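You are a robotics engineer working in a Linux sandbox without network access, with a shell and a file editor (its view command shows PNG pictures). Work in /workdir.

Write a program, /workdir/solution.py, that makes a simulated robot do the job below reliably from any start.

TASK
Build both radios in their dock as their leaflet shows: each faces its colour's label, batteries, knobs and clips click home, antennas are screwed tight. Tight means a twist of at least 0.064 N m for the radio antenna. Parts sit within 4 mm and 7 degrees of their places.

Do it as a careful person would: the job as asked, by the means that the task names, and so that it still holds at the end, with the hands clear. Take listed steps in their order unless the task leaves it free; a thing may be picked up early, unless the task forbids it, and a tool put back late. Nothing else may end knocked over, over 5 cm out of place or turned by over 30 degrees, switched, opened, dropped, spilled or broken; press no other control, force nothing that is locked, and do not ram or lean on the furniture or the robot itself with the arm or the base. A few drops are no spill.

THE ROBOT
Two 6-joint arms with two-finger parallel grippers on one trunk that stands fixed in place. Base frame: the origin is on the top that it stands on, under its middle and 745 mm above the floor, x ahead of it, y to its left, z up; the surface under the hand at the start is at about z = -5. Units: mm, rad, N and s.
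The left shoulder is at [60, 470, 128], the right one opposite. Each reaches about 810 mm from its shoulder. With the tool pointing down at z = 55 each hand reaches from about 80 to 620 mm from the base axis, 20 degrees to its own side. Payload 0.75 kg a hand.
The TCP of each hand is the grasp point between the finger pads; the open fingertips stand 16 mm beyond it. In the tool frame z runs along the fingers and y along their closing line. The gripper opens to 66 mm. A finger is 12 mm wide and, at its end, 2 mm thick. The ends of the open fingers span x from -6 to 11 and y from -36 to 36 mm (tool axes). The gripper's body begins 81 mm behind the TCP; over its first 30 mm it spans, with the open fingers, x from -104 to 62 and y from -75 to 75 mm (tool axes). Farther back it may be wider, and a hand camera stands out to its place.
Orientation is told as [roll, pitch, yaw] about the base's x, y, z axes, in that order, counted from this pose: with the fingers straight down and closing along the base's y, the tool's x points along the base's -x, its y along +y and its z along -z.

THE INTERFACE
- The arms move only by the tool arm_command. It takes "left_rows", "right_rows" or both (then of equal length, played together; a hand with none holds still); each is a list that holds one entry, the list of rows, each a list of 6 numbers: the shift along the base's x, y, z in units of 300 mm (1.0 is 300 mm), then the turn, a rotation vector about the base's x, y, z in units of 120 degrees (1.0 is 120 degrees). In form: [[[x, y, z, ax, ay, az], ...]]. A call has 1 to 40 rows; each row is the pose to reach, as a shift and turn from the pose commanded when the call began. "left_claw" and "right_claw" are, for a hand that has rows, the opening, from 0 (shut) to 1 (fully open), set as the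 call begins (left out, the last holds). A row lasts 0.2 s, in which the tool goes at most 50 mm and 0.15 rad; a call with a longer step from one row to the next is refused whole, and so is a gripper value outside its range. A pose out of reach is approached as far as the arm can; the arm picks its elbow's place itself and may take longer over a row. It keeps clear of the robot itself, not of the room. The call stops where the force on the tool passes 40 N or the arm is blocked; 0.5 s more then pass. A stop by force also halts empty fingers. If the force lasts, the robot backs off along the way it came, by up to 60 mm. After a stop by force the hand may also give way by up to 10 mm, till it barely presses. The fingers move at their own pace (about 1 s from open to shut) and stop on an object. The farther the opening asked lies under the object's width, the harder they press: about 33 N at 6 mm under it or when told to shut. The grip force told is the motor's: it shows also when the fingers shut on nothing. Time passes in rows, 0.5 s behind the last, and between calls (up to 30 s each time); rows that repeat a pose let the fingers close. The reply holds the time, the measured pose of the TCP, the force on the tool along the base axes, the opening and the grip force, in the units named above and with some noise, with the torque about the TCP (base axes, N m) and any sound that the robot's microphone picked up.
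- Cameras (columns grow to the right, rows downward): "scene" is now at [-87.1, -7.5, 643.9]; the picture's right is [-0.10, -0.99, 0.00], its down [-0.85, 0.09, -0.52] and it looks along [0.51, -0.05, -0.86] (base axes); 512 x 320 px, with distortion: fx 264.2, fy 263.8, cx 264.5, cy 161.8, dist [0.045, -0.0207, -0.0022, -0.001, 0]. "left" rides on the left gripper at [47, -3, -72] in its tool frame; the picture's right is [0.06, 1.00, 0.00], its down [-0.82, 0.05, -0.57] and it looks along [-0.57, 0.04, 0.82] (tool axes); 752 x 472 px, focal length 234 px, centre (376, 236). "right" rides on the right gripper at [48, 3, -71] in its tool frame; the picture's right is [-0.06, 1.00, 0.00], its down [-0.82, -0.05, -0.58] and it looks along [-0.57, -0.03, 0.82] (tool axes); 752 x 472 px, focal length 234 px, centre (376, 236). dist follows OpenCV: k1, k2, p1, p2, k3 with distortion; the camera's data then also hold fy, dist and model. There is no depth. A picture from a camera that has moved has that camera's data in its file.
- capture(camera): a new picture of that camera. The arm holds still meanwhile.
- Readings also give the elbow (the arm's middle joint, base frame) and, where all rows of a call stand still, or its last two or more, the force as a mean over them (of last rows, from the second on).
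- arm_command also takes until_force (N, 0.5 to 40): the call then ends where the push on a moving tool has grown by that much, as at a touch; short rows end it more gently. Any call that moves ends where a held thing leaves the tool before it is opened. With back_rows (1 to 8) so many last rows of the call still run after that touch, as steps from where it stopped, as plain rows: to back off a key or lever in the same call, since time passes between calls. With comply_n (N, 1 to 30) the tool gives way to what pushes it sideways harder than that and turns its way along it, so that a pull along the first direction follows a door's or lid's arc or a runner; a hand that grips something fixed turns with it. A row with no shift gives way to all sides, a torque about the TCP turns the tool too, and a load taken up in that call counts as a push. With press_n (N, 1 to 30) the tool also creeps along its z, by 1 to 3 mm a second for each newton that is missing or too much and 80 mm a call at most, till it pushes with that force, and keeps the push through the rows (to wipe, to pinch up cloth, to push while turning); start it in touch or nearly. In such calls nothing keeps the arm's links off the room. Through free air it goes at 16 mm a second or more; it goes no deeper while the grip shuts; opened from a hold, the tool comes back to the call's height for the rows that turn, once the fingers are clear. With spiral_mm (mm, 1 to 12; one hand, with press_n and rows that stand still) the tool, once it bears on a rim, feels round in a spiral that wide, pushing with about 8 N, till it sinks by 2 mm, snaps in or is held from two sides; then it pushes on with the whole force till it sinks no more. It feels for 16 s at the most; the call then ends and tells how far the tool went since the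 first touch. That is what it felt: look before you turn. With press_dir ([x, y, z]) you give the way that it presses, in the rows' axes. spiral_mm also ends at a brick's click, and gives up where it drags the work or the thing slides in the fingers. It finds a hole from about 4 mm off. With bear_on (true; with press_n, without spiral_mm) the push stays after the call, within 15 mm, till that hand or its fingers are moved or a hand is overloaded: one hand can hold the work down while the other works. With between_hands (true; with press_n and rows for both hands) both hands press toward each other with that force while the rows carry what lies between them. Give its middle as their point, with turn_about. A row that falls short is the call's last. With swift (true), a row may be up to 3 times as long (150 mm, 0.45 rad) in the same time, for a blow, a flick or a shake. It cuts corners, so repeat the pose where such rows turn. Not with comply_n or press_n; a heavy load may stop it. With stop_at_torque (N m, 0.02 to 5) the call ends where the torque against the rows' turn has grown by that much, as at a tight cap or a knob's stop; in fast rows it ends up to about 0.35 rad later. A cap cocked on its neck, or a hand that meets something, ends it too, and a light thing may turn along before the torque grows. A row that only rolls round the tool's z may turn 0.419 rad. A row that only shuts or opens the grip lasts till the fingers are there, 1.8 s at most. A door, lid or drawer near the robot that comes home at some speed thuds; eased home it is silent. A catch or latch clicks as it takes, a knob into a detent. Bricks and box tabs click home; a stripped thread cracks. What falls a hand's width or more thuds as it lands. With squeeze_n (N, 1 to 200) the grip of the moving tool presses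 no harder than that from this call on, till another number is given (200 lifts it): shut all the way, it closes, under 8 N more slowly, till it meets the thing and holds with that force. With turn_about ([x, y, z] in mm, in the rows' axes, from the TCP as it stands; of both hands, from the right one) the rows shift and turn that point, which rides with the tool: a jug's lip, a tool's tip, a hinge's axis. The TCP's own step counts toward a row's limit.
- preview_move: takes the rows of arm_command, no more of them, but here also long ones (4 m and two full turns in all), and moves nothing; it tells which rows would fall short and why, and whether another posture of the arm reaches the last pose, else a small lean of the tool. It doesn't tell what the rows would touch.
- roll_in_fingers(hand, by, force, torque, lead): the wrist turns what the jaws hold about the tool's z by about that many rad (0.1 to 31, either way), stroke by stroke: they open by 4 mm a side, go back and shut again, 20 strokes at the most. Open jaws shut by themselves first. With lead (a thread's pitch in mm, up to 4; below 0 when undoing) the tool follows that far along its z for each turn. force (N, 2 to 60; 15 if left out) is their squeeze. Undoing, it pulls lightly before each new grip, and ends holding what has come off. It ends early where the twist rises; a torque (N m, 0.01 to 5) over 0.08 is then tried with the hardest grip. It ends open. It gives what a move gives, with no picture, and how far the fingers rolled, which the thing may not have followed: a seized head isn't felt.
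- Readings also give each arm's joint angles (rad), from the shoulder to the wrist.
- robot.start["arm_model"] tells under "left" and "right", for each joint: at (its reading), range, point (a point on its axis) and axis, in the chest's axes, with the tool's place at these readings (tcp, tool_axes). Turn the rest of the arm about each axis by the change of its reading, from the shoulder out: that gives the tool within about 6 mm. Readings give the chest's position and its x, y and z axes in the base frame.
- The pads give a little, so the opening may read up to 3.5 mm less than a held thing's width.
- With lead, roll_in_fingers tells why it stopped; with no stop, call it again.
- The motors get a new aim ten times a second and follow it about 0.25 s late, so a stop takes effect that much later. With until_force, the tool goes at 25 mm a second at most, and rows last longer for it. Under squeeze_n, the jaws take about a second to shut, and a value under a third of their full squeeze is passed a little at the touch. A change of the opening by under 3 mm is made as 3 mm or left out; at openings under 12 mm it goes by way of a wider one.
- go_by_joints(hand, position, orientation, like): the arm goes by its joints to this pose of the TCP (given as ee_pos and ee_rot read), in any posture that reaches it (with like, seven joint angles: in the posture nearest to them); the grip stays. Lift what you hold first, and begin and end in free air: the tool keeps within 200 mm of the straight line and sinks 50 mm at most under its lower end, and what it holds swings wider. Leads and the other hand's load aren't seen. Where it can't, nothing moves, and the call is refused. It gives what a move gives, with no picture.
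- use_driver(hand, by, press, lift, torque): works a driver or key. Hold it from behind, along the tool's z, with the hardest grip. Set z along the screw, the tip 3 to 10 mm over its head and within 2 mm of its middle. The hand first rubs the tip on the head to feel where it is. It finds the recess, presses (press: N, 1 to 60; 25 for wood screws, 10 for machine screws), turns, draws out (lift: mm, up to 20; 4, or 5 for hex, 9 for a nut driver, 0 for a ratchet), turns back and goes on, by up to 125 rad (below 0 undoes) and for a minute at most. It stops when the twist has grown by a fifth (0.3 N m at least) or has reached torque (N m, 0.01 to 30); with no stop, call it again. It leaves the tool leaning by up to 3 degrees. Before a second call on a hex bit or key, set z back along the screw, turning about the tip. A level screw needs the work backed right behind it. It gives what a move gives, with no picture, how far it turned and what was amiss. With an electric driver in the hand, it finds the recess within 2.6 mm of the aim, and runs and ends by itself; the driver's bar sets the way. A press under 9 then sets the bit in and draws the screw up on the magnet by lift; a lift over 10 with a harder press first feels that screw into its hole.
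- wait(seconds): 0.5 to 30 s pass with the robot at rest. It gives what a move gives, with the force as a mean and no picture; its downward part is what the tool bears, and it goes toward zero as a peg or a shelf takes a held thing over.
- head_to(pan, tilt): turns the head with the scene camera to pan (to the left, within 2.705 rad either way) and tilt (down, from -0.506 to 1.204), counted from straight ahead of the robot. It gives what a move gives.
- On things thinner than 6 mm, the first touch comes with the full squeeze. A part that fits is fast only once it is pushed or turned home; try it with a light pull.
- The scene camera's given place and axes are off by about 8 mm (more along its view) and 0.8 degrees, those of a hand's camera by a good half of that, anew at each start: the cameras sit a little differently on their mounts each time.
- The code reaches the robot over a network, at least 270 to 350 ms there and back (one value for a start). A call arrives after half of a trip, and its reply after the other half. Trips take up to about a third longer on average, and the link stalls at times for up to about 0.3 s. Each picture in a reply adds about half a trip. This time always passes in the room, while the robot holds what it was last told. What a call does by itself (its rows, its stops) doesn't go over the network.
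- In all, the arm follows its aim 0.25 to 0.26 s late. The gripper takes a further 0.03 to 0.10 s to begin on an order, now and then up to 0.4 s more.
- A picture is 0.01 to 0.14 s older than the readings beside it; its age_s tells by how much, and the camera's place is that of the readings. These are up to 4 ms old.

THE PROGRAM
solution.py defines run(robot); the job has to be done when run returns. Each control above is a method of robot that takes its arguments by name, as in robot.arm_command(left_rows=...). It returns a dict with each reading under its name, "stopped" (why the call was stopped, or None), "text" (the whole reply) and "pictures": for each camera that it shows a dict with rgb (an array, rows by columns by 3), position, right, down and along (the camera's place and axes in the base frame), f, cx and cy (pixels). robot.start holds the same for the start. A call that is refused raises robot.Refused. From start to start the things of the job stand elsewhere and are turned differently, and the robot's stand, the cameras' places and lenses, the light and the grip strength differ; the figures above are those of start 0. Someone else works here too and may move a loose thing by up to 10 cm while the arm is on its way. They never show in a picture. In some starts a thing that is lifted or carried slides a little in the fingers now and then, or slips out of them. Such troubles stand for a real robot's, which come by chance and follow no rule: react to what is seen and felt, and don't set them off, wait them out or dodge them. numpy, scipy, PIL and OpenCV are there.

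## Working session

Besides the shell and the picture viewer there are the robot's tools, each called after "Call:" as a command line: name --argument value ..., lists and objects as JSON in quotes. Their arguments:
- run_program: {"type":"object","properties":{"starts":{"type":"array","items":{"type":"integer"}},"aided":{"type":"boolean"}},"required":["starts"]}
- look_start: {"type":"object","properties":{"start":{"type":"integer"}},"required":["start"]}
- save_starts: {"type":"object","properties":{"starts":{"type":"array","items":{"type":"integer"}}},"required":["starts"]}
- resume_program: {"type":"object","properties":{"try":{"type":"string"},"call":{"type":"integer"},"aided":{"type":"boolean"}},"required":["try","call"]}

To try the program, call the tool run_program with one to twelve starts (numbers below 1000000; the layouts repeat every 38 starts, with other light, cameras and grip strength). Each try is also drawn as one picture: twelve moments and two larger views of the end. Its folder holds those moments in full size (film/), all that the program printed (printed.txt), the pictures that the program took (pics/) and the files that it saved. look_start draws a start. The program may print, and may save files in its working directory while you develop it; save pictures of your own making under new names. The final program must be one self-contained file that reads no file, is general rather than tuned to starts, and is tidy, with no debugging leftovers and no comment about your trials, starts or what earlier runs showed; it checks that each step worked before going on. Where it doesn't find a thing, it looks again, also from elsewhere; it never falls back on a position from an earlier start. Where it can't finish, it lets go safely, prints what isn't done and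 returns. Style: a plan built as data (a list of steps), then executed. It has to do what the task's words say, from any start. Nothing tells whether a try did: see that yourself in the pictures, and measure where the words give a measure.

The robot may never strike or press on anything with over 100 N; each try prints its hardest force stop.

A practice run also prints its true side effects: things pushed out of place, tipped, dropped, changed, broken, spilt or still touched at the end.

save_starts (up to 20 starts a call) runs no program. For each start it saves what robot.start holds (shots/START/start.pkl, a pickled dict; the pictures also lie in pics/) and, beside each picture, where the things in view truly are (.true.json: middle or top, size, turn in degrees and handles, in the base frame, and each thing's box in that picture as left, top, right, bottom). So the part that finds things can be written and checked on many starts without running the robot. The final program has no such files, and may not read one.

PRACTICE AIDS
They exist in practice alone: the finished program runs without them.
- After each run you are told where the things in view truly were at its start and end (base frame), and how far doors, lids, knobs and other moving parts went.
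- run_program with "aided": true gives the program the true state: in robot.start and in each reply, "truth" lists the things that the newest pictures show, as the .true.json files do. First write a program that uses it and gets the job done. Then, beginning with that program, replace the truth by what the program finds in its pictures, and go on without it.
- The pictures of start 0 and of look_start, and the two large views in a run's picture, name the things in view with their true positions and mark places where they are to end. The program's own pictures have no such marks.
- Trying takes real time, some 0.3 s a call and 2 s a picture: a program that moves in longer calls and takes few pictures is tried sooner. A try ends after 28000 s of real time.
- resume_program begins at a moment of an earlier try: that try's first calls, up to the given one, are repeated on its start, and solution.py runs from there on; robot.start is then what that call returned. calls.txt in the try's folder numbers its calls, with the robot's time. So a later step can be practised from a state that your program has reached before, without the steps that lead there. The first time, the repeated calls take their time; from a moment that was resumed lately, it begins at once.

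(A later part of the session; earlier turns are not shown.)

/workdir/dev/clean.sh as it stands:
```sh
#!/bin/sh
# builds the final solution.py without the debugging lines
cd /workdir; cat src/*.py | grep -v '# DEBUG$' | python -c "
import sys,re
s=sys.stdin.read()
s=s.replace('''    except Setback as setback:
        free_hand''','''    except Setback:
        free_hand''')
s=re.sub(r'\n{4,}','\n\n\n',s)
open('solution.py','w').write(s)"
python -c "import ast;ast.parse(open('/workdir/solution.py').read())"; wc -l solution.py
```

```bash
cd /workdir && cat src/d_arm.py src/e_room.py | grep -v '# DEBUG$'
```

```text
# ---------------------------------------------------------------- an arm

UPPER_ARM, FOREARM, HAND = np.array([59.55, 0, 300]), 300.0, 199.7
EASY_SPAN = 584.0  # from shoulder to wrist
LOWEST = np.array([-3.0, -1.7, .47, -2.6, .3, -2.97])
HIGHEST = np.array([3.0, 1.17, 2.95, 2.6, 2.1, 2.97])
EASY_RANGE = (-2.9, -1.6, .7, -2.5, .35, -2.9), (2.9, 1.1, 2.9, 2.5, 1.78, 2.9)  # for the turning points of a way
SAG = np.array([0, -.017, -.007, 0, 0, 0])  # by how much a joint's aim has to lead it against gravity
FRICTION = np.array([.002, .010, .005, .0025, .003, .002])  # and against friction, either way
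STIFFNESS = np.array([43, 265, 227, 10, 37, 10]) * 1000.0  # N mm per rad
DOWN = np.diag([-1.0, 1, -1])


def links(joints):
    """Elbow and tool pose, seen from the shoulder."""
    q = np.moveaxis(np.asarray(joints), -1, 0)[..., None]
    waist = rot(Z * q[0])
    elbow, forearm = waist @ rot(Y * q[1]) @ UPPER_ARM, waist @ rot(Y * (q[1] + q[2]))
    hand = forearm @ rot(Z * q[3]) @ rot(Y * q[4]) @ rot(Z * q[5])
    return elbow, pose(elbow + forearm[..., 2] * FOREARM + hand[..., 2] * HAND, hand)


def joints_for(tool):
    """The joint angles for a tool pose seen from the shoulder; out of reach, the elbow comes out straight."""
    x, y, z = np.moveaxis(tool[..., :3, 3] - tool[..., :3, 2] * HAND, -1, 0)
    span, upper, crank = np.sqrt(x * x + y * y + z * z), length(UPPER_ARM), np.arctan2(UPPER_ARM[0], UPPER_ARM[2])
    waist = np.arctan2(y, x)
    lean = np.arctan2(np.hypot(x, y), z)
    lean -= np.arccos(np.clip((upper ** 2 + span ** 2 - FOREARM ** 2) / (2 * upper * span), -1, 1))
    bend = np.arccos(np.clip((span ** 2 - upper ** 2 - FOREARM ** 2) / (2 * upper * FOREARM), -1, 1))
    m = (rot(Z * waist[..., None]) @ rot(Y * (lean + bend)[..., None])).swapaxes(-1, -2) @ tool[..., :3, :3]
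    return np.stack([waist, lean - crank, bend + crank, np.arctan2(m[..., 1, 2], m[..., 0, 2]),
                     np.arccos(np.clip(m[..., 2, 2], -1, 1)), np.arctan2(m[..., 2, 1], -m[..., 2, 0])], -1)


def within_limits(joints):
    bracket_free = (joints[..., 4] < 1.8) | (np.abs(joints[..., 5]) < 2.1)
    return ((joints > LOWEST) & (joints < HIGHEST)).all(-1) & bracket_free


class Calibration:
    """Learns from the hand's pictures where the shoulder, the joints' zeros and the camera truly are."""

    LOOSE = np.r_[[12] * 3, [1.2 * DEG] * 3, np.array([.1, 1, 1, 4, 2, 2]) * DEG, [4] * 3, [.7 * DEG] * 3]
    NOISE = doubt(.35, .08)

    def __init__(self, shoulder, mount):
        self.nominal = shoulder, mount
        self.errors, self.spread = np.zeros(18), np.diag(self.LOOSE ** 2)
        self.sightings, self.finger_sighting = [], None

    def shoulder(self, errors=None):
        return moved(self.nominal[0], (self.errors if errors is None else errors)[..., :6])

    def mount(self, errors=None):
        return moved(self.nominal[1], (self.errors if errors is None else errors)[..., 12:])

    def tool(self, joints, errors=None):
        errors = self.errors if errors is None else errors
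        return self.shoulder(errors) @ links(joints + errors[..., 6:12])[1]

    def elbow(self, joints):
        return carry(self.shoulder(), links(joints + self.errors[6:12])[0])

    def camera(self, joints, errors=None):
        return self.tool(joints, errors) @ self.mount(errors)

    def joints(self, tool):
        return joints_for(inv(self.shoulder()) @ tool) - self.errors[6:12]

    def slopes(self, model):
        """How a pose that depends on the errors changes with each of them (... x 6 x 18)."""
        trials = self.errors + np.diag(self.LOOSE) * 1e-3
        here = model(self.errors)
        steps = change(here, model(trials.reshape((18,) + (1,) * (here.ndim - 2) + (18,))))
        return np.moveaxis(steps, 0, -1) / (self.LOOSE * 1e-3)

    def camera_doubt(self, joints):
        slopes = self.slopes(lambda errors: self.camera(joints, errors))
        return slopes @ self.spread @ slopes.T + self.NOISE

    def add(self, joints, camera, system):
        """Takes in that the camera was found at that pose, with the normal equations that held it there."""
        self.sightings.append((joints, camera, np.linalg.solve(np.eye(6) + system[:, :6] @ self.NOISE, system)))
        self.solve()

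    def add_fingers(self, mount, system):
        self.finger_sighting = mount, np.linalg.solve(np.eye(6) + system[:, :6] @ doubt(.15, .03), system)
        self.solve()

    def solve(self):
        joints, cameras, systems = (np.array(column) for column in zip(*self.sightings))
        terms = [(lambda errors: self.camera(joints, errors), cameras, systems)]
        if self.finger_sighting:
            mount, system = self.finger_sighting
            terms.append((lambda errors: self.mount(errors) @ np.eye(4)[None], mount[None], system[None]))
        for robust in (0, 1, 1):
            matrix, vector = np.diag(self.LOOSE ** -2.0), -self.errors / self.LOOSE ** 2
            for model, found, system in terms:
                miss, slopes = change(found, model(self.errors))[..., None], self.slopes(model)
                strain = system[..., :6] @ miss
                trusted = slopes.swapaxes(1, 2) / (1 + robust * (miss * strain).sum(1) / 20)[..., None]
                matrix += (trusted @ system[..., :6] @ slopes).sum(0)
                vector += (trusted @ (system[..., 6:] - strain)).sum(0)[:, 0]
            self.spread = np.linalg.inv(matrix)
            self.errors = self.errors + self.spread @ vector


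class Arm:
    """One arm: its readings, its moves in the dock's frame and its camera."""

    def __init__(self, robot, side):
        self.robot, self.side, self.name = robot, side, "left" if side < 0 else "right"
        self.shoulder = pose((60, -470 * side, 128))
        self.snaps = self.pops = 0  # heard as parts click home, and as they come loose again
        self.read(robot.start)
        self.lead = np.clip(0, SAG - FRICTION, SAG + FRICTION)  # of each joint's aim over the joint
        self.mount = inv(self.shoulder @ links(self.joints)[1]) @ camera_pose(robot.start["pictures"][self.name])
        self.rest = joints_for(pose((210, 0, 170), DOWN))
        self.model = self.base = self.load = self.grasp = None

    def read(self, reply):
        turn = Rotation.from_euler("xyz", reply[self.name + "_ee_rot"]).as_matrix() @ DOWN
        self.joints = joints_for(inv(self.shoulder) @ pose(reply[self.name + "_ee_pos"], turn))
        self.gap, self.force = reply[self.name + "_finger_gap"], np.array(reply[self.name + "_wrist_force"])
        self.twist = -turn[:, 2] @ reply[self.name + "_moment"]
        heard = str(reply.get("heard"))
        self.snaps, self.pops = self.snaps + heard.count("snap"), self.pops + heard.count("pop")
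        return reply

    @property
    def clicks(self):
        return self.snaps - self.pops

    @property
    def tool(self):
        return self.model.tool(self.joints)

    def eased(self, tool):
        """The tool pose, leaned toward the shoulder about its fingertips where the arm would else be stretched."""
        outward = tool[..., :3, 3] - self.model.shoulder()[:3, 3]
        lean = np.clip((length(outward - tool[..., :3, 2] * HAND) - EASY_SPAN) / (.85 * HAND), 0, .4)
        step = np.concatenate([0 * outward, unit(np.cross(outward, Z)) * lean[..., None]], -1)
        return moved(tool @ pose(PINCH), step) @ pose(-PINCH)

    def command(self, rows, gap=None, **options):
        """Plays the rows; returns why they were stopped, or None."""
        if gap is not None:
            options[self.name + "_claw"] = float(np.clip(gap / OPEN, 0, 1))
        try:
            return self.read(self.robot.arm_command(**{self.name + "_rows": [rows.tolist()]}, **options))["stopped"]
        except self.robot.Refused as refusal:
            raise Setback(str(refusal)) from refusal

    def follow(self, path, gap=None, dwell=1, push=None):
        """Goes through these joint angles, one a row, aiming ahead of each joint by what it trails.

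        A move that is to end in touch has a push: so many newtons are to bear straight down at its end.
        """
        steps = np.diff([self.joints, *path], axis=0)
        aims = path + SAG + FRICTION * np.sign(steps) * (np.abs(steps) > 5e-4)
        if push:
            levers = (links(path[-1])[1][2, 3] - links(path[-1] + 1e-3 * np.eye(6))[1][:, 2, 3]) / 1e-3
            aims += np.linspace(.5, 1, len(aims) + 1)[1:, None] * push * levers / STIFFNESS
        jump = change(links(self.joints + self.lead)[1], links(aims[0])[1])
        extra_rows = int(max(length(jump[:3]) / 47, length(jump[3:]) / .14))
        ramp = np.linspace(self.joints + self.lead, aims[0], extra_rows + 2)
        aims = np.vstack([ramp[1:-1], aims] + [aims[-1]] * dwell)
        for batch in (aims[k:k + 40] for k in range(0, max(len(aims) - 1, 1), 39)):
            rows = change(links(self.joints + self.lead)[1], links(batch)[1]) / np.repeat([300, 120 * DEG], 3)
            stopped = self.command(rows, gap)
            self.lead = np.clip(0 if stopped else batch[-1] - self.joints, SAG - FRICTION, SAG + FRICTION)
            if stopped and push is None:
                raise Setback("the %s arm was %s" % (self.name, stopped))
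            if stopped:
                return
        sliding = np.abs(steps[-2:].sum(0)) > 2 * FRICTION + .005
        self.lead = np.where(sliding, aims[-1] - path[-1], self.lead) if push is None else aims[-1] - self.joints

    def paced(self, corners, speed=34.0):
        """Rows along straight pieces between joint angles, gathering and losing speed gently."""
        corners = [self.joints, *corners]
        fine = np.vstack([np.linspace(a, b, 40) for a, b in zip(corners, corners[1:])])
        steps = change(links(fine[:-1])[1], links(fine[1:])[1])
        joint_steps = np.abs(np.diff(fine, axis=0)).max(1)
        cost = np.max([length(steps[:, :3]) / speed, length(steps[:, 3:]) / .115, joint_steps / .16], 0)
        way = np.r_[0, np.cumsum(cost + 1e-9)]
        count = int(way[-1] + 1.9)
        pace = np.minimum(1, .55 * np.minimum(np.arange(count) + 1, count - np.arange(count)))
        marks = np.cumsum(pace) / pace.sum() * way[-1]
        return np.stack([np.interp(marks, way, column) for column in fine.T], 1)

    def line(self, goal, start=None):
        """Joint angles along the straight line of the tool to a pose."""
        start = self.tool if start is None else start
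        step = change(start, goal)
        count = int(max(length(step[:3]) / 8, length(step[3:]) / .08)) + 1
        return self.model.joints(moved(start, np.linspace(0, 1, count + 1)[1:, None] * step))

    def slide(self, goal, speed=12.0, **options):
        return self.follow(self.paced(self.line(goal), speed), **options)

    def trim(self, goal, point, within=.7, height=1.5):
        """Brings a point of the tool to where the goal has it; the outer joints, which stick least, do the last bit."""
        target, outer = carry(goal, point), np.eye(6)[2:5]
        for _ in range(6):
            miss = target - carry(self.tool, point)
            if length(miss[:2]) > 3.5 or length(change(self.tool, goal)[3:]) > 1.5 * DEG:
                self.slide(goal)
            elif length(miss[:2]) > within or abs(miss[2]) > height:
                slopes = (carry(self.model.tool(self.joints + 1e-3 * outer), [point])[:, 0] - target + miss) / 1e-3
                used = slice(0 if abs(miss[2]) > .7 * height or abs(goal[2, 2]) < .9 else 1, 3)
                weight = np.array([1, 1, .5])
                step = np.linalg.lstsq((slopes[used] * weight).T, miss * weight, rcond=.1)[0] @ outer[used]
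                self.follow([self.joints + .8 * step])
            else:
                break

    def roll(self, angle, pace, **options):
        """Turns the hand about its own axis, by so many rad a row."""
        axis, count = links(self.joints + self.lead)[1][:3, 2], int(abs(angle) / pace) + 1
        turns = rotvec(rot(np.minimum(np.arange(1, count + 3) / count, 1)[:, None] * angle * axis))
        return self.command(np.c_[0 * turns, turns / (120 * DEG)], **options)

    def grip(self, gap, **options):
        self.command(np.zeros((2, 6)), gap, **options)

    def capture(self):
        """A view from the hand's camera at the pose that the calibration expects."""
        picture = self.robot.capture(camera=self.name)["pictures"][self.name]
        view = View(picture, self.model.camera(self.joints))
        view.blind = view.cover(fingers_at(self.tool, self.gap), 4 if self.model.finger_sighting else 14)
        return view


# ---------------------------------------------------------------- keeping clear

def finger_balls():
    """Balls (x, y, z, radius) on the skin of a finger; y counts outward from the pad."""
    sections = np.array([(-70, -25, 25, 6, 30), (-50, -31, 30, 6, 28), (-35, -26, 24, 5, 25),
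                         (-15, -16.5, 16.5, 3, 17), (0, -9, 13, 1.2, 10), (16, -2, 9, 0, 2.5)])
    balls = []
    for z in (16, 12, 8, 4, 0, -5, -10, -15, -22, -29, -36, -44, -52, -61):
        x0, x1, y0, y1 = (np.interp(z, sections[:, 0], column) for column in sections.T[1:])
        spacing = 6 - (z - 16) / 10
        across = [(x, y) for x in np.linspace(x0, x1, int((x1 - x0) / spacing) + 2) for y in (y0, y1)]
        along = [(x, y) for x in (x0, x1) for y in np.linspace(y0, y1, int((y1 - y0) / spacing) + 2)[1:-1]]
        balls += [(x, y, z, 0) for x, y in across + along]
    return np.array(balls)


FINGER_BALLS = finger_balls()
HAND_BALLS = np.array([(x, y, -85, 20) for x in (-22, 0, 22) for y in np.linspace(-63, 63, 7)]
                      + [(x, y, -115, 29) for x in (-54, -79, -104) for y in (-13, 13)]
                      + [(0, 0, z, 40) for z in (-115, -145, -175, -205)] + [(47, 0, -82, 19)])
FOREARM_SHARES, FOREARM_RADIUS = np.linspace(0, .9, 8)[:, None], 42.0
TRUNK = Shape(lathe(0, 0, [(-20, 58), (50, 58)], spacing=30), lathe(0, 0, [(0, 35), (700, 35)], spacing=30))
ARM_BASE = Shape(box((-200, 104), (-104, 104), (-150, -107), spacing=50),
                 *[lathe(0, 0, [(-128, radius), (top, radius)], spacing=30)
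                   for top, radius in ((-98, 104), (-47, 78), (50, 58))])

# where the robot does not let a hand go, seen from that arm's shoulder
GUARDED = Thing(Shape(*[lathe(0, 0, [(-160, radius), (top, radius)], NONE, 12, 30)
                        for top, radius in ((-41, 111), (70, 60))]))


def hand_balls(gap, load=None, grasp=None):
    """Groups of balls that stand for the hand, and for the shape that it holds by that grasp, in the tool's frame."""
    fingers = np.vstack([(FINGER_BALLS + (0, gap / 2, 0, 0)) * (1, s, 1, 1) for s in SIDES])
    groups = [HAND_BALLS, fingers[fingers[:, 2] > -12], fingers[fingers[:, 2] <= -12]]
    return groups + ([np.pad(carry(inv(grasp), load.points), ((0, 0), (0, 1)))] if load else [])


def room_for(centres, radii, things, within):
    """For each set of balls, how far it stays from the table and the things, up to `within`."""
    room = np.minimum((centres[..., 2] - radii).min(-1) - TABLE_Z, within)
    reach, columns = within + np.max(radii), np.ascontiguousarray(centres.swapaxes(1, 2))
    low, high = columns.min(2), columns.max(2)
    for thing in things:
        corners = carry(thing.pose, list(itertools.product(*zip(thing.shape.low, thing.shape.high))))
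        near = (room > -25) & (low < corners.max(0) + reach).all(1) & (high > corners.min(0) - reach).all(1)
        if near.any():
            room[near] = np.minimum(room[near], (thing.distance(centres[near], reach) - radii).min(-1))
    return room


def hand_room(tools, balls, things, within=15.0):
    room = np.full(len(tools), float(within))
    for group in balls:
        open_ = room > -25
        room[open_] = np.minimum(room[open_], room_for(carry(tools[open_], group[:, :3]), group[:, 3], things, within))
    return room


def forearm(arm, joints):
    elbows, wrists = arm.model.elbow(joints), carry(arm.model.tool(joints), [-Z * HAND])
    return elbows[:, None] * (1 - FOREARM_SHARES) + wrists * FOREARM_SHARES


def arm_room(arm, joints, balls, things, within=15.0):
    """For each posture, how far the hand and the forearm stay from the things and from the arm's own base."""
    if len(joints) > 1000:
        return np.concatenate([arm_room(arm, half, balls, things, within) for half in np.array_split(joints, 2)])
    room = np.minimum(hand_room(arm.model.tool(joints), balls, things, within),
                      room_for(forearm(arm, joints), FOREARM_RADIUS, things, within))
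    tools, hand = links(joints)[1], np.vstack(balls[:3])
    near = length(tools[:, :2, 3]) < 270
    if near.any():
        from_guard = GUARDED.distance(carry(tools[near], hand[:, :3]), 50) - hand[:, 3]
        room[near] = np.minimum(room[near], 2 * from_guard.min(1))
    return room


def arm_as_things(arm):
    """Coarse hulls around an arm's links, for the other arm to keep off."""
    star = np.array(list(itertools.product((-1, 1), repeat=3))) * .85
    balls, elbow = np.vstack(hand_balls(arm.gap)), arm.model.elbow(arm.joints)
    hand = carry(arm.tool, (balls[:, None, :3] + star * (balls[:, None, 3:] + 3)).reshape(-1, 3))
    limbs = [np.vstack([end + star * FOREARM_RADIUS for end in (elbow, other)])
             for other in (carry(arm.tool, -Z * HAND), arm.model.shoulder()[:3, 3])]
    return [Thing(Shape(Solid(corners, spacing=30))) for corners in [hand] + limbs]


def low_ways(arm, goal, count=500):
    """Ways to the goal for a load that should not have far to fall; the lowest and shortest come first."""
    shares, by_joints = np.linspace(0, 1, 21), arm.model.tool(np.linspace(arm.joints, goal, 21))
    start, end = by_joints[[0, -1]]
    a, b, ways = start[:3, 3], end[:3, 3], []
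    for k in range(count):
        bends = a + np.sort(DICE.uniform(-.3, 1.3, (2, 1)), 0).clip(0, 1) * (b - a)
        bends += DICE.uniform((-140, -140, 0), (140, 140, 170), (2, 3)) * DICE.uniform(0, 1, 3) * min(k / 100, 1)
        corners = np.array([a, *bends, b])
        marks = np.r_[0, np.cumsum(length(np.diff(corners, axis=0)) + 1)]
        places = np.stack([np.interp(shares * marks[-1], marks, column) for column in corners.T], 1)
        turns = (by_joints if k % 2 else moved(start, shares[:, None] * change(start, end)))[:, :3, :3]
        ways.append(((marks[-1] + 300) * places[:, 2].mean(), pose(places, turns)))
    joints = arm.model.joints(arm.eased(np.array([way for _, way in sorted(ways, key=lambda way: way[0])])))
    joints[:, 0], joints[:, -1] = arm.joints, goal
    return joints[within_limits(joints[:, 2:-2]).all(1) & (np.abs(np.diff(joints, axis=1)).max((1, 2)) < .45), 1:]


def find_way(arm, goal, balls, things):
    """Joint angles to pass on a free way to the goal, or None."""
    ends = np.array([arm.joints, goal])
    room_at_ends = np.minimum(arm_room(arm, ends, balls, things, 20) - 1.5, 18)
    tips = arm.model.tool(ends)[:, :3, 3]

    def clear(joints):
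        away = length(arm.model.tool(joints)[:, None, :3, 3] - tips)
        needed = np.minimum((room_at_ends + .15 * np.maximum(away - 10, 0)).min(1), 18)
        return (within_limits(joints) | (away.min(1) < 60)) & (arm_room(arm, joints, balls, things, 20) >= needed)

    def free(a, b):
        return clear(np.linspace(a, b, int(np.max(np.abs(b - a) * (6, 6, 5, 2, 2.5, 1.3)) * 6) + 2)).all()

    def raised(joints, by):
        higher = arm.model.joints(moved(arm.model.tool(joints), np.r_[Z * by, 0, 0, 0]))
        higher[[3, 5]] = np.where(np.abs(higher - joints)[[3, 5]].max() < 1, higher[[3, 5]], joints[[3, 5]])
        return higher.clip(*EASY_RANGE)

    if arm.load:
        ways = low_ways(arm, goal)
        for station in (9, 4, 14, 1, 17, 7, 12):
            ways = ways[clear(ways[:, station])] if len(ways) else ways
        for way in ways[:20]:
            if all(free(a, b) for a, b in zip([ends[0], *way], way)):
                return way
    if free(*ends):
        return [goal]
    for up, down in ((60, 0), (0, 60), (60, 60), (130, 0), (0, 130), (130, 60), (60, 130), (130, 130), (220, 220)):
        corners = [ends[0], raised(ends[0], up), raised(goal, down), goal]
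        if all(free(a, b) for a, b in zip(corners, corners[1:])):
            return corners[1:]
    trees = [[[end]] for end in ends]
    for k in range(1500):
        tree, other = trees[k % 2], trees[1 - k % 2]
        branch = tree[DICE.integers(len(tree))]
        twig = (raised(branch[-1], DICE.uniform(0, 200))
                + DICE.normal(size=6) * (.2, .1, .1, .3, .1, .6) * DICE.uniform()
                + DICE.uniform(-.3, .4) * np.array([0, -1, 1, 0, 0, 0])).clip(*EASY_RANGE)
        if free(branch[-1], twig):
            tree.append([*branch, twig])
            for onward in sorted(other, key=lambda onward: length(onward[-1] - twig) + len(onward))[:2]:
                if free(twig, onward[-1]):
                    return (onward + tree[-1][::-1] if k % 2 else tree[-1] + onward[::-1])[1:]
    return None
```

```bash
cd /workdir && cat src/h_planning.py | grep -v '# DEBUG$'; grep -n "trace\|debug\|truth\|open(" solution.py
```

```text
# ---------------------------------------------------------------- choosing grasps

REGRASP_COST = 12.0
SPINS = spin(Z * np.arange(0, 360, 15)[:, None] * DEG)
SPOTS = [(x, y, 0) for x in range(-350, 351, 25) for y in range(-90, 111, 20)]
HOOKS = [pose((s * 325, -30, 7), rot(Z * turn)) @ pose(Y * 2) for s in SIDES for turn in (0, np.pi)]
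SKEW_ANGLES = np.array([(x, 0, z) for x in (0, -12, 12, -24, 24) for z in (0, -18, 18)]) * DEG
SKEWS = pose(PINCH, rot(SKEW_ANGLES)) @ pose(-PINCH)
SEAT, PARK, RESCUE, SHOVE = range(4)  # what a move is for
Move = namedtuple("Move", "cost arm grip start end purpose")


def likenesses(kind, frame):
    """The poses in which a part fills the same room as in this one; the first has a round part's x level."""
    if not kind.round:
        return frame[None]
    axis = frame[:3, 2]
    across = unit(np.cross(Z if abs(axis[2]) < .98 else Y, axis))
    return pose(frame[:3, 3], np.stack([across, np.cross(axis, across), axis], 1)) @ SPINS


def parking_poses(bench, part, count, rests):
    """Free places where a part can be put down, tilted as in one of the rests; the same ones are tried each time."""
    dice, shape, things = np.random.default_rng(count), part.shape, bench.things(part)
    between_arms = [(x, y, z) for x in range(-60, 61, 20) for y, z in ((-88, 0), (-165, TABLE_Z), (-200, TABLE_Z))]
    turns = dice.choice(SPINS[:, :3, :3], 8 * count) @ dice.choice(rests, 8 * count)
    frames = resting(shape, turns, dice.choice(SPOTS + between_arms * 4, 8 * count))
    points = carry(frames, shape.points)
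    on_board = BOARD.distance(points * (1, 1, 0) - 5 * Z)
    level = ((on_board < -3).all(1) | (on_board > 10).all(1)) & (ground_under(points) <= 0).all(1)
    frames = frames[level & (room_for(points + Z * 12, 0, things, 11) >= 11)][:count]
    hooks = [hook for hook in HOOKS if part.kind is CLIPS and bench.is_free(part, hook)]
    return np.array([*frames, *hooks])


def access_costs(bench, arm, tools, width, opening, part):
    """For each tool pose, how awkward it is to come open along the fingers and leave shut upward; inf if impossible."""
    costs = np.full(len(tools), np.inf)
    alive = np.flatnonzero(within_limits(arm.model.joints(tools))) if len(tools) else []
    if not len(alive):
        return costs
    tools, things = tools[alive], bench.things(part)
    away = arm.eased(np.array([backed(tools, 20), backed(tools, STAND_OFF), lifted(tools, LIFT)]))
    joints = arm.model.joints(np.array([tools, *away]))
    room = np.where(within_limits(joints).all(0) & (np.abs(joints - joints[0]).max((0, 2)) < .8), 8.0, 0)
    for station, gap in ((0, opening), (0, width), (1, opening), (2, opening), (3, width)):
        free = room > 1
        if free.any():
            room[free] = np.minimum(room[free], arm_room(arm, joints[station, free], hand_balls(gap), things, 8))
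    slack = np.maximum(np.minimum(joints - LOWEST, HIGHEST - joints).min((0, 2)), 0)
    awkward = 5 / np.maximum(room - .7, .1) + .15 / (slack + .08) + (1 + tools[:, 2, 2]) * 2 + 1 / joints[0, :, 2] ** 2
    for barred in bench.barred:
        awkward += 20 * np.exp(-length(change(barred, tools) / np.repeat([90, .3], 3)) ** 2)
    costs[alive] = np.where((room > 1) & (awkward < 40), awkward, np.inf)
    return costs


def hold_costs(bench, part, frames, lean=78):
    """The cost of holding the part at each pose, with each arm, by each grip; the tool leans so far at most."""
    poses, widths, openings, own_costs = (np.array(column) for column in zip(*part.kind.grips))
    tools = frames[:, None] @ poses
    usable = (-tools[..., 2, 2] > np.cos(lean * DEG)) & (np.abs(tools[..., 2, 1]) < (.3 if part.kind.round else .75))
    costs = np.full((len(frames), 2, len(poses)), np.inf)
    for (k, arm), (width, opening) in itertools.product(enumerate(bench.arms), set(zip(widths, openings))):
        chosen = usable & (widths == width) & (openings == opening)
        costs[:, k][chosen] = access_costs(bench, arm, tools[chosen], width, opening, part)
    return costs + own_costs + 4 * np.abs(tools[:, None, :, 2, 1])


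def next_grasp(bench, part, step):
    """The first move of the best chain of grasps that ends with the part set straight down into its seat, if any."""
    starts, goals = likenesses(part.kind, part.pose), likenesses(part.kind, bench.seat(step))
    taking, seating = hold_costs(bench, part, starts), 3 * hold_costs(bench, part, goals, 8)
    if not np.isfinite(taking).any():
        return []
    over_mouth = lifted(goals, step.mouth + 8)[:, None] @ [grip.pose for grip in part.kind.grips]
    stretch = np.stack([LOWEST[2] + .08 - arm.model.joints(over_mouth)[..., 2] for arm in bench.arms], 1).clip(0)
    rests = [rot(X * tilt * DEG) for tilt in part.kind.rests[:1] * 2 + part.kind.rests]
    if abs(part.pose[2, 0]) > .98 and not part.kind.round:
        rests.append(part.pose[:3, :3])
    for count, most_stretch in ((0, .04), (120, .04), (600, .2)):
        finishing = np.where(stretch < most_stretch, seating + 400 * stretch, np.inf)
        ends, leaving = goals, finishing
        if count:
            stops = parking_poses(bench, part, count, rests)
            ends, stopping = np.concatenate([goals, stops]), hold_costs(bench, part, stops)
            for _ in range(4):
                onward = (stopping + leaving.min(0)).min((1, 2), keepdims=True)
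                leaving = np.concatenate([finishing, stopping + onward + REGRASP_COST])
            leaving[len(goals):] += (length(stops[:, :3, 3] - part.middle) / 80)[:, None, None]
        totals = taking.min(0) + leaving.min(0)
        if np.isfinite(totals).any():
            a, g = np.unravel_index(totals.argmin(), totals.shape)
            start, end, grip = taking[:, a, g].argmin(), leaving[:, a, g].argmin(), part.kind.grips[g]
            purpose = SEAT if end < len(goals) else PARK
            return [Move(taking[start, a, g], bench.arms[a], grip, starts[start], ends[end], purpose)]
    return []


def rescues(bench, part):
    """Moves that take a hemmed-in part askew and put it down in the open, lying as it does."""
    frames, stops = likenesses(part.kind, part.pose), parking_poses(bench, part, 60, [part.pose[:3, :3]])
    onward = cramp(bench, part, stops) + length(stops[:, :3, 3] - part.middle) / 80
    for arm, (width, opening) in itertools.product(bench.arms, {grip[1:3] for grip in part.kind.grips}):
        poses = np.array([grip.pose for grip in part.kind.grips if grip[1:3] == (width, opening)])
        tools = (frames[:, None, None] @ poses[:, None] @ SKEWS).reshape(-1, 4, 4)
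        costs = np.resize(15 * length(SKEW_ANGLES), len(tools)) + width / 8 + 36 / (opening - width)
        usable = (np.abs(tools[:, 2, 1]) < .45) & (tools[:, 2, 2] < -.5)
        tools, costs = tools[usable], costs[usable] + access_costs(bench, arm, tools[usable], width, opening, part)
        if np.isfinite(costs).any():
            grip = Grip(inv(part.pose) @ tools[costs.argmin()], width + 2.5, opening, 0)
            ending = onward + access_costs(bench, arm, stops @ grip.pose, width, opening, part)
            yield Move(costs.min() + ending.min() / 2, arm, grip, part.pose, stops[ending.argmin()], RESCUE)


def cramp(bench, part, frames):
    """How hard it is to take the part at each of these poses."""
    return np.minimum(np.sort(hold_costs(bench, part, frames).reshape(len(frames), -1))[:, :12], 40).mean(1)


def shoves(bench, part):
    """Moves by which the shut fingers can push a hemmed-in part; the freer it comes, the less they cost."""
    things, points = bench.things(part), carry(part.pose, part.shape.points)
    centre, bottom = points.mean(0), points[:, 2].min()
    for heading in range(0, 360, 20):
        ahead, aside, _ = rot(Z * heading * DEG).T
        behind = np.max((centre - points) @ ahead - 3 * np.maximum(np.abs((centre - points) @ aside) - 5, 0))
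        tips = centre * (1, 1, 0) + ((behind, bottom) + DICE.uniform((4, 5), (20, 9), (700, 2))) @ [-ahead, Z]
        turns = rot(DICE.normal(size=(700, 3)) * (.45, .45, 0)) @ rot(Z * DICE.uniform(-np.pi, np.pi, (700, 1))) @ DOWN
        tools = (pose(tips, turns) @ pose((-PAD_X, 0, -TIP_Z)))[turns[:, 2, 2] < -.5]
        starting = [access_costs(bench, arm, tools, 0, 0, None) for arm in bench.arms]
        for distance in (33, 58, 90) if np.isfinite(starting).any() else ():
            way = pose(np.linspace(0, distance, 9)[:, None] * ahead)
            room, end = room_for(carry(way, points + 6 * Z), 0, things, 4), carry(way[-1], centre)
            if room.min() < min(room[0] - 1, 2):
                break
            cost = cramp(bench, part, likenesses(part.kind, way[-2] @ part.pose)[:1])[0] + distance / 20
            cost += 8 * (ground_under(end) < bottom - 5) + length(np.abs(end[:2]) - (200, 0)) / 40
            for arm, costs in zip(bench.arms, starting):
                best = np.argsort(costs)[:30]
                pushing = sum(access_costs(bench, arm, way[k] @ tools[best], 0, 0, part) for k in (2, 5, 8))
                totals = cost + costs[best] + pushing / 2
                grip = Grip(inv(part.pose) @ tools[best[totals.argmin()]], 0, 0, 0)
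                yield Move(totals.min(), arm, grip, part.pose, way[-1] @ part.pose, SHOVE)


def next_move(bench, part, step):
    """An easy grasp if there is one; else the least awkward of a grasp, a rescue and a shove."""
    moves = next_grasp(bench, part, step)
    if not moves or moves[0].cost > 16:
        moves += [move for move in (*rescues(bench, part), *shoves(bench, part)) if move.cost < np.inf]
    if not moves:
        bench.forget(part)
        raise Setback("there is no way to take the " + part.kind.name)
    return min(moves, key=lambda move: move.cost)
```

```bash
cd /workdir && rm -f runs/039_*/state*.pkl runs/040_*/state*.pkl; sh dev/clean.sh; cp solution.py /workdir/dev/final_041.py.txt; md5sum solution.py
```

```text
2053 solution.py
af74ead655bed24b2a7a3e3db6c52a31  solution.py
```

Call:
run_program --starts '[1168,1169,1170,1171,1172,1173,1174,1175]'

```text
start 1168: the program ran to its end; ended at 1213 s after 547 calls; force stops 0; side effects: none; picture: runs/041_start1168/film.png
truly, at the start (base frame, mm): yellow radio body middle [229.0, 166.0, 60.0], turned -100.0 degrees; blue radio body middle [372.0, -55.0, 60.0], turned 163.0 degrees; battery pack middle [329.0, 77.0, 9.0], turned -165.0 degrees; grey channel knob middle [356.0, 144.0, -2.0], turned 17.0 degrees; red volume knob middle [338.0, 24.0, 9.0], turned -156.0 degrees; belt clip middle [185.0, 281.0, 4.0], turned -112.0 degrees; radio antenna middle [233.0, 351.0, 43.0], turned -77.0 degrees; battery pack middle [154.0, -112.0, 9.0], turned -42.0 degrees; grey channel knob middle [207.0, -312.0, 8.0], turned -72.0 degrees; red volume knob middle [351.0, -332.0, 9.0], turned 130.0 degrees; belt clip middle [245.0, -283.0, 4.0], turned 119.0 degrees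; radio antenna middle [384.0, -323.0, 43.0], turned -77.0 degrees; sauce pump leaflet middle [497.0, 287.0, 123.0], turned -77.0 degrees; twin radio dock middle [240.0, -1.0, 22.0], turned -77.0 degrees; white parts board middle [250.0, 1.0, 27.0], turned -77.0 degrees; radio leaflet middle [582.0, -174.0, 123.0], turned -80.0 degrees
truly, at the end (base frame, mm): yellow radio body middle [229.0, 47.0, 80.0], turned -79.0 degrees; blue radio body middle [250.0, -51.0, 80.0], turned -77.0 degrees; battery pack middle [239.0, 49.0, 86.0], turned -79.0 degrees; grey channel knob middle [220.0, 45.0, 142.0], turned 69.0 degrees; red volume knob middle [224.0, 26.0, 140.0], turned 126.0 degrees; belt clip middle [242.0, 50.0, 104.0], turned -80.0 degrees; radio antenna middle [217.0, 64.0, 174.0], turned -35.0 degrees; battery pack middle [260.0, -49.0, 86.0], turned -77.0 degrees; grey channel knob middle [241.0, -54.0, 142.0], turned 134.0 degrees; red volume knob middle [245.0, -72.0, 140.0], turned 39.0 degrees; belt clip middle [263.0, -48.0, 104.0], turned -78.0 degrees; radio antenna middle [237.0, -34.0, 174.0], turned 101.0 degrees; sauce pump leaflet middle [497.0, 287.0, 123.0], turned -77.0 degrees
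Both radios are built.

start 1169: the program ran to its end; ended at 1453 s after 639 calls; force stops 0; side effects: none; picture: runs/041_start1169/film.png
truly, at the start (base frame, mm): yellow radio body middle [280.0, 262.0, 64.0], turned 50.0 degrees; blue radio body middle [206.0, -150.0, 64.0], turned 167.0 degrees; battery pack middle [366.0, 222.0, 13.0], turned -24.0 degrees; grey channel knob middle [156.0, 137.0, 13.0], turned -152.0 degrees; red volume knob middle [117.0, 141.0, 4.0], turned -144.0 degrees; belt clip middle [165.0, 202.0, 9.0], turned -118.0 degrees; radio antenna middle [348.0, 332.0, 48.0], turned -101.0 degrees; battery pack middle [108.0, -47.0, 13.0], turned -5.0 degrees; grey channel knob middle [174.0, -286.0, 13.0], turned -36.0 degrees; red volume knob middle [255.0, -177.0, 14.0], turned -108.0 degrees; belt clip middle [147.0, -341.0, 9.0], turned 84.0 degrees; radio antenna middle [214.0, -344.0, 48.0], turned -101.0 degrees; twin radio dock middle [212.0, 8.0, 26.0], turned -101.0 degrees; white parts board middle [222.0, 6.0, 31.0], turned -101.0 degrees; sauce pump leaflet middle [564.0, 167.0, 128.0], turned -101.0 degrees; radio leaflet middle [423.0, -312.0, 128.0], turned -103.0 degrees
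truly, at the end (base frame, mm): yellow radio body middle [222.0, 57.0, 84.0], turned -103.0 degrees; blue radio body middle [202.0, -42.0, 84.0], turned -101.0 degrees; battery pack middle [232.0, 55.0, 91.0], turned -102.0 degrees; grey channel knob middle [213.0, 58.0, 147.0], turned 102.0 degrees; red volume knob middle [209.0, 40.0, 144.0], turned -55.0 degrees; belt clip middle [235.0, 54.0, 109.0], turned -102.0 degrees; radio antenna middle [217.0, 77.0, 178.0], turned -73.0 degrees; grey channel knob middle [193.0, -41.0, 147.0], turned 50.0 degrees; red volume knob middle [189.0, -59.0, 144.0], turned 179.0 degrees; belt clip middle [214.0, -44.0, 109.0], turned -101.0 degrees; radio antenna middle [196.0, -21.0, 178.0], turned 154.0 degrees; radio leaflet middle [423.0, -312.0, 128.0], turned -103.0 degrees
Both radios are built.

start 1170: the program ran to its end; ended at 1452 s after 633 calls; force stops 0; side effects: none; picture: runs/041_start1170/film.png
truly, at the start (base frame, mm): yellow radio body middle [488.0, -9.0, 16.0], turned 36.0 degrees; blue radio body middle [195.0, -108.0, 63.0], turned -2.0 degrees; battery pack middle [418.0, 254.0, 11.0], turned -127.0 degrees; grey channel knob middle [410.0, -6.0, 11.0], turned 67.0 degrees; red volume knob middle [399.0, 172.0, 13.0], turned 151.0 degrees; belt clip middle [412.0, 356.0, 4.0], turned -47.0 degrees; radio antenna middle [347.0, 337.0, 47.0], turned -86.0 degrees; battery pack middle [231.0, -380.0, 12.0], turned -65.0 degrees; grey channel knob middle [354.0, -321.0, 11.0], turned -16.0 degrees; red volume knob middle [204.0, 49.0, 13.0], turned -55.0 degrees; belt clip middle [247.0, -178.0, 8.0], turned 82.0 degrees; radio antenna middle [390.0, -352.0, 47.0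], turned -86.0 degrees; twin radio dock middle [299.0, -12.0, 25.0], turned -86.0 degrees; white parts board middle [309.0, -11.0, 30.0], turned -86.0 degrees; radio leaflet middle [573.0, -235.0, 127.0], turned -82.0 degrees; sauce pump leaflet middle [598.0, 232.0, 127.0], turned -86.0 degrees
truly, at the end (base frame, mm): yellow radio body middle [295.0, 39.0, 83.0], turned -88.0 degrees; blue radio body middle [301.0, -62.0, 83.0], turned -86.0 degrees; battery pack middle [305.0, 39.0, 89.0], turned 92.0 degrees; grey channel knob middle [286.0, 37.0, 145.0], turned -68.0 degrees; red volume knob middle [287.0, 19.0, 143.0], turned 134.0 degrees; belt clip middle [308.0, 39.0, 108.0], turned -88.0 degrees; radio antenna middle [286.0, 57.0, 177.0], turned 122.0 degrees; battery pack middle [312.0, -61.0, 89.0], turned -86.0 degrees; grey channel knob middle [292.0, -63.0, 145.0], turned -147.0 degrees; red volume knob middle [293.0, -82.0, 143.0], turned 64.0 degrees; belt clip middle [314.0, -61.0, 108.0], turned -86.0 degrees; radio antenna middle [291.0, -44.0, 177.0], turned -145.0 degrees; radio leaflet middle [569.0, -236.0, 127.0], turned -81.0 degrees
Both radios are built.

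start 1171: the program ran to its end; ended at 1273 s after 601 calls; force stops 0; side effects: none; picture: runs/041_start1171/film.png
truly, at the start (base frame, mm): yellow radio body middle [195.0, 107.0, 62.0], turned -28.0 degrees; blue radio body middle [422.0, -144.0, 62.0], turned -64.0 degrees; battery pack middle [257.0, 334.0, 8.0], turned -87.0 degrees; grey channel knob middle [395.0, -50.0, 10.0], turned 88.0 degrees; red volume knob middle [376.0, 181.0, 11.0], turned 165.0 degrees; belt clip middle [285.0, 201.0, 6.0], turned 17.0 degrees; radio antenna middle [336.0, 294.0, 45.0], turned -85.0 degrees; battery pack middle [420.0, -285.0, 11.0], turned -156.0 degrees; grey channel knob middle [332.0, -245.0, 10.0], turned 140.0 degrees; red volume knob middle [212.0, -230.0, 11.0], turned 23.0 degrees; belt clip middle [285.0, -285.0, 6.0], turned -92.0 degrees; radio antenna middle [394.0, -393.0, 45.0], turned -85.0 degrees; twin radio dock middle [296.0, -56.0, 24.0], turned -85.0 degrees; white parts board middle [305.0, -55.0, 29.0], turned -85.0 degrees; radio leaflet middle [587.0, -277.0, 125.0], turned -84.0 degrees; sauce pump leaflet middle [589.0, 195.0, 125.0], turned -85.0 degrees
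truly, at the end (base frame, mm): yellow radio body middle [291.0, -5.0, 82.0], turned -87.0 degrees; blue radio body middle [300.0, -105.0, 82.0], turned -87.0 degrees; battery pack middle [303.0, -5.0, 88.0], turned -87.0 degrees; grey channel knob middle [282.0, -7.0, 144.0], turned 20.0 degrees; red volume knob middle [283.0, -25.0, 141.0], turned -77.0 degrees; belt clip middle [304.0, -5.0, 106.0], turned -86.0 degrees; radio antenna middle [281.0, 13.0, 175.0], turned 1.0 degrees; battery pack middle [310.0, -105.0, 88.0], turned -87.0 degrees; grey channel knob middle [291.0, -107.0, 144.0], turned 136.0 degrees; red volume knob middle [291.0, -125.0, 141.0], turned 97.0 degrees; belt clip middle [313.0, -105.0, 106.0], turned -88.0 degrees; radio antenna middle [290.0, -87.0, 175.0], turned -21.0 degrees; radio leaflet middle [587.0, -277.0, 125.0], turned -84.0 degrees
Both radios are built.

start 1172: the program ran to its end; ended at 1279 s after 568 calls; force stops 0; side effects: none; picture: runs/041_start1172/film.png
truly, at the start (base frame, mm): yellow radio body middle [377.0, -6.0, 67.0], turned -171.0 degrees; blue radio body middle [303.0, -240.0, 67.0], turned -62.0 degrees; battery pack middle [328.0, 170.0, 16.0], turned -1.0 degrees; grey channel knob middle [373.0, -67.0, 16.0], turned -93.0 degrees; red volume knob middle [81.0, 298.0, 17.0], turned 96.0 degrees; belt clip middle [364.0, 81.0, 8.0], turned -60.0 degrees; radio antenna middle [245.0, 331.0, 51.0], turned -76.0 degrees; battery pack middle [414.0, -384.0, 14.0], turned -102.0 degrees; grey channel knob middle [369.0, -326.0, 16.0], turned -23.0 degrees; red volume knob middle [232.0, -212.0, 17.0], turned 96.0 degrees; belt clip middle [426.0, -159.0, 12.0],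 turned 173.0 degrees; radio antenna middle [409.0, -339.0, 51.0], turned -76.0 degrees; twin radio dock middle [259.0, -20.0, 29.0], turned -76.0 degrees; white parts board middle [268.0, -18.0, 34.0], turned -76.0 degrees; sauce pump leaflet middle [510.0, 273.0, 131.0], turned -76.0 degrees; radio leaflet middle [609.0, -240.0, 131.0], turned -81.0 degrees
truly, at the end (base frame, mm): yellow radio body middle [246.0, 29.0, 87.0], turned -77.0 degrees; blue radio body middle [270.0, -69.0, 87.0], turned -78.0 degrees; battery pack middle [257.0, 31.0, 94.0], turned -76.0 degrees; grey channel knob middle [238.0, 26.0, 150.0], turned -17.0 degrees; red volume knob middle [242.0, 8.0, 147.0], turned 21.0 degrees; belt clip middle [259.0, 32.0, 112.0], turned -77.0 degrees; radio antenna middle [233.0, 45.0, 181.0], turned 133.0 degrees; battery pack middle [281.0, -67.0, 93.0], turned -78.0 degrees; grey channel knob middle [262.0, -72.0, 150.0], turned -116.0 degrees; red volume knob middle [266.0, -90.0, 147.0], turned 80.0 degrees; belt clip middle [283.0, -66.0, 112.0], turned -79.0 degrees; radio antenna middle [258.0, -52.0, 181.0], turned 177.0 degrees; sauce pump leaflet middle [510.0, 273.0, 131.0], turned -76.0 degrees
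Both radios are built.

start 1173: the program ran to its end; ended at 1311 s after 574 calls; force stops 0; side effects: none; picture: runs/041_start1173/film.png
truly, at the start (base frame, mm): yellow radio body middle [327.0, 96.0, 65.0], turned -45.0 degrees; blue radio body middle [113.0, 17.0, 65.0], turned -20.0 degrees; battery pack middle [91.0, 297.0, 14.0], turned -19.0 degrees; grey channel knob middle [220.0, 183.0, 14.0], turned 33.0 degrees; red volume knob middle [289.0, 377.0, 15.0], turned 168.0 degrees; belt clip middle [299.0, 241.0, 9.0], turned 122.0 degrees; radio antenna middle [238.0, 344.0, 49.0], turned -81.0 degrees; battery pack middle [259.0, -175.0, 14.0], turned -173.0 degrees; grey channel knob middle [310.0, -339.0, 14.0], turned -4.0 degrees; red volume knob middle [209.0, -351.0, 15.0], turned -157.0 degrees; belt clip middle [199.0, -294.0, 10.0], turned 102.0 degrees; radio antenna middle [342.0, -338.0, 49.0], turned -81.0 degrees; sauce pump leaflet middle [497.0, 263.0, 129.0], turned -81.0 degrees; twin radio dock middle [221.0, -7.0, 27.0], turned -81.0 degrees; white parts board middle [231.0, -6.0, 32.0], turned -81.0 degrees; radio leaflet middle [555.0, -203.0, 129.0], turned -84.0 degrees
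truly, at the end (base frame, mm): yellow radio body middle [213.0, 42.0, 85.0], turned -83.0 degrees; blue radio body middle [228.0, -57.0, 85.0], turned -83.0 degrees; battery pack middle [224.0, 44.0, 91.0], turned -83.0 degrees; grey channel knob middle [204.0, 40.0, 148.0], turned 51.0 degrees; red volume knob middle [206.0, 22.0, 145.0], turned -117.0 degrees; belt clip middle [226.0, 44.0, 110.0], turned -82.0 degrees; radio antenna middle [202.0, 60.0, 179.0], turned 60.0 degrees; battery pack middle [238.0, -56.0, 91.0], turned -83.0 degrees; grey channel knob middle [219.0, -59.0, 148.0], turned -30.0 degrees; red volume knob middle [221.0, -77.0, 145.0], turned -65.0 degrees; belt clip middle [241.0, -55.0, 110.0], turned -83.0 degrees; radio antenna middle [216.0, -39.0, 179.0], turned 53.0 degrees; sauce pump leaflet middle [497.0, 263.0, 129.0], turned -81.0 degrees; radio leaflet middle [555.0, -203.0, 129.0], turned -84.0 degrees
Both radios are built.

start 1174: the program ran to its end; ended at 1554 s after 684 calls; force stops 0; side effects: none; picture: runs/041_start1174/film.png
truly, at the start (base frame, mm): yellow radio body middle [188.0, 260.0, 64.0], turned 14.0 degrees; blue radio body middle [72.0, -201.0, 64.0], turned 85.0 degrees; battery pack middle [391.0, 105.0, 12.0], turned 143.0 degrees; grey channel knob middle [357.0, 207.0, 12.0], turned -103.0 degrees; red volume knob middle [455.0, 270.0, 2.0], turned -104.0 degrees; belt clip middle [350.0, 389.0, 4.0], turned -49.0 degrees; radio antenna middle [383.0, 340.0, 47.0], turned -104.0 degrees; battery pack middle [127.0, 33.0, 13.0], turned 110.0 degrees; grey channel knob middle [103.0, -73.0, 12.0], turned 142.0 degrees; red volume knob middle [249.0, -398.0, 2.0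], turned 165.0 degrees; belt clip middle [199.0, -195.0, 8.0], turned -165.0 degrees; radio antenna middle [216.0, -330.0, 47.0], turned -104.0 degrees; twin radio dock middle [231.0, 22.0, 26.0], turned -104.0 degrees; radio leaflet middle [428.0, -254.0, 127.0], turned -107.0 degrees; white parts board middle [241.0, 19.0, 31.0], turned -104.0 degrees; sauce pump leaflet middle [590.0, 164.0, 127.0], turned -104.0 degrees
truly, at the end (base frame, mm): yellow radio body middle [243.0, 70.0, 84.0], turned -106.0 degrees; blue radio body middle [219.0, -27.0, 84.0], turned -106.0 degrees; battery pack middle [253.0, 67.0, 90.0], turned -106.0 degrees; grey channel knob middle [234.0, 72.0, 146.0], turned -122.0 degrees; red volume knob middle [229.0, 54.0, 144.0], turned -44.0 degrees; belt clip middle [256.0, 67.0, 108.0], turned -105.0 degrees; radio antenna middle [240.0, 91.0, 178.0], turned 89.0 degrees; battery pack middle [229.0, -29.0, 90.0], turned -106.0 degrees; grey channel knob middle [210.0, -25.0, 146.0], turned -78.0 degrees; red volume knob middle [205.0, -43.0, 144.0], turned 19.0 degrees; belt clip middle [231.0, -30.0, 108.0], turned -107.0 degrees; radio antenna middle [215.0, -6.0, 178.0], turned -39.0 degrees; radio leaflet middle [428.0, -254.0, 127.0], turned -107.0 degrees
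Both radios are built.

start 1175: the program ran to its end; ended at 1480 s after 621 calls; force stops 0; side effects: none; picture: runs/041_start1175/film.png
truly, at the start (base frame, mm): yellow radio body middle [173.0, 268.0, 66.0], turned 170.0 degrees; blue radio body middle [190.0, -67.0, 66.0], turned 40.0 degrees; battery pack middle [406.0, -5.0, 15.0], turned -3.0 degrees; grey channel knob middle [348.0, 98.0, 14.0], turned -150.0 degrees; red volume knob middle [298.0, 361.0, 4.0], turned 172.0 degrees; belt clip middle [298.0, 192.0, 10.0], turned 122.0 degrees; radio antenna middle [338.0, 304.0, 49.0], turned -85.0 degrees; battery pack middle [437.0, -321.0, 15.0], turned -2.0 degrees; grey channel knob middle [257.0, -181.0, 14.0], turned 103.0 degrees; red volume knob middle [325.0, -443.0, 4.0], turned 4.0 degrees; belt clip middle [423.0, -235.0, 4.0], turned 101.0 degrees; radio antenna middle [394.0, -384.0, 49.0], turned -85.0 degrees; twin radio dock middle [296.0, -46.0, 28.0], turned -85.0 degrees; white parts board middle [306.0, -45.0, 33.0], turned -85.0 degrees; sauce pump leaflet middle [590.0, 204.0, 129.0], turned -85.0 degrees; radio leaflet middle [588.0, -237.0, 129.0], turned -86.0 degrees
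truly, at the end (base frame, mm): yellow radio body middle [291.0, 3.0, 86.0], turned -86.0 degrees; blue radio body middle [300.0, -96.0, 86.0], turned -87.0 degrees; battery pack middle [302.0, 4.0, 92.0], turned -85.0 degrees; grey channel knob middle [283.0, 1.0, 148.0], turned 138.0 degrees; red volume knob middle [284.0, -17.0, 145.0], turned 1.0 degrees; belt clip middle [305.0, 4.0, 110.0], turned -84.0 degrees; radio antenna middle [281.0, 21.0, 179.0], turned 9.0 degrees; battery pack middle [310.0, -95.0, 92.0], turned -88.0 degrees; grey channel knob middle [291.0, -97.0, 148.0], turned 111.0 degrees; red volume knob middle [292.0, -115.0, 145.0], turned 139.0 degrees; belt clip middle [313.0, -95.0, 110.0], turned -88.0 degrees; radio antenna middle [290.0, -77.0, 179.0], turned 48.0 degrees; radio leaflet middle [588.0, -237.0, 129.0], turned -86.0 degrees
Both radios are built.
```

```bash
cd /workdir; ls runs/041_start1169; ls runs/041_start1169/film; tail -12 runs/041_start1169/calls.txt | cut -c1-260; cat runs/041_start1169/printed.txt | tail; du -sh runs/041_start1169
```

```text
calls.txt
film
film.png
pics
printed.txt
solution.py
00_0s.png
01_42s.png
02_84s.png
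03_137s.png
04_235s.png
05_325s.png
06_512s.png
07_709s.png
08_924s.png
09_1084s.png
10_1265s.png
11_1453s.png
628 1429.8 s arm_command
629 1430.1 s capture
630 1432.0 s arm_command
631 1436.1 s arm_command
632 1438.5 s arm_command
633 1440.1 s arm_command
634 1441.7 s arm_command
635 1443.1 s arm_command
636 1444.7 s arm_command
637 1446.9 s arm_command
638 1447.2 s capture
639 1452.8 s arm_command
Both radios are built.
73M	runs/041_start1169
```

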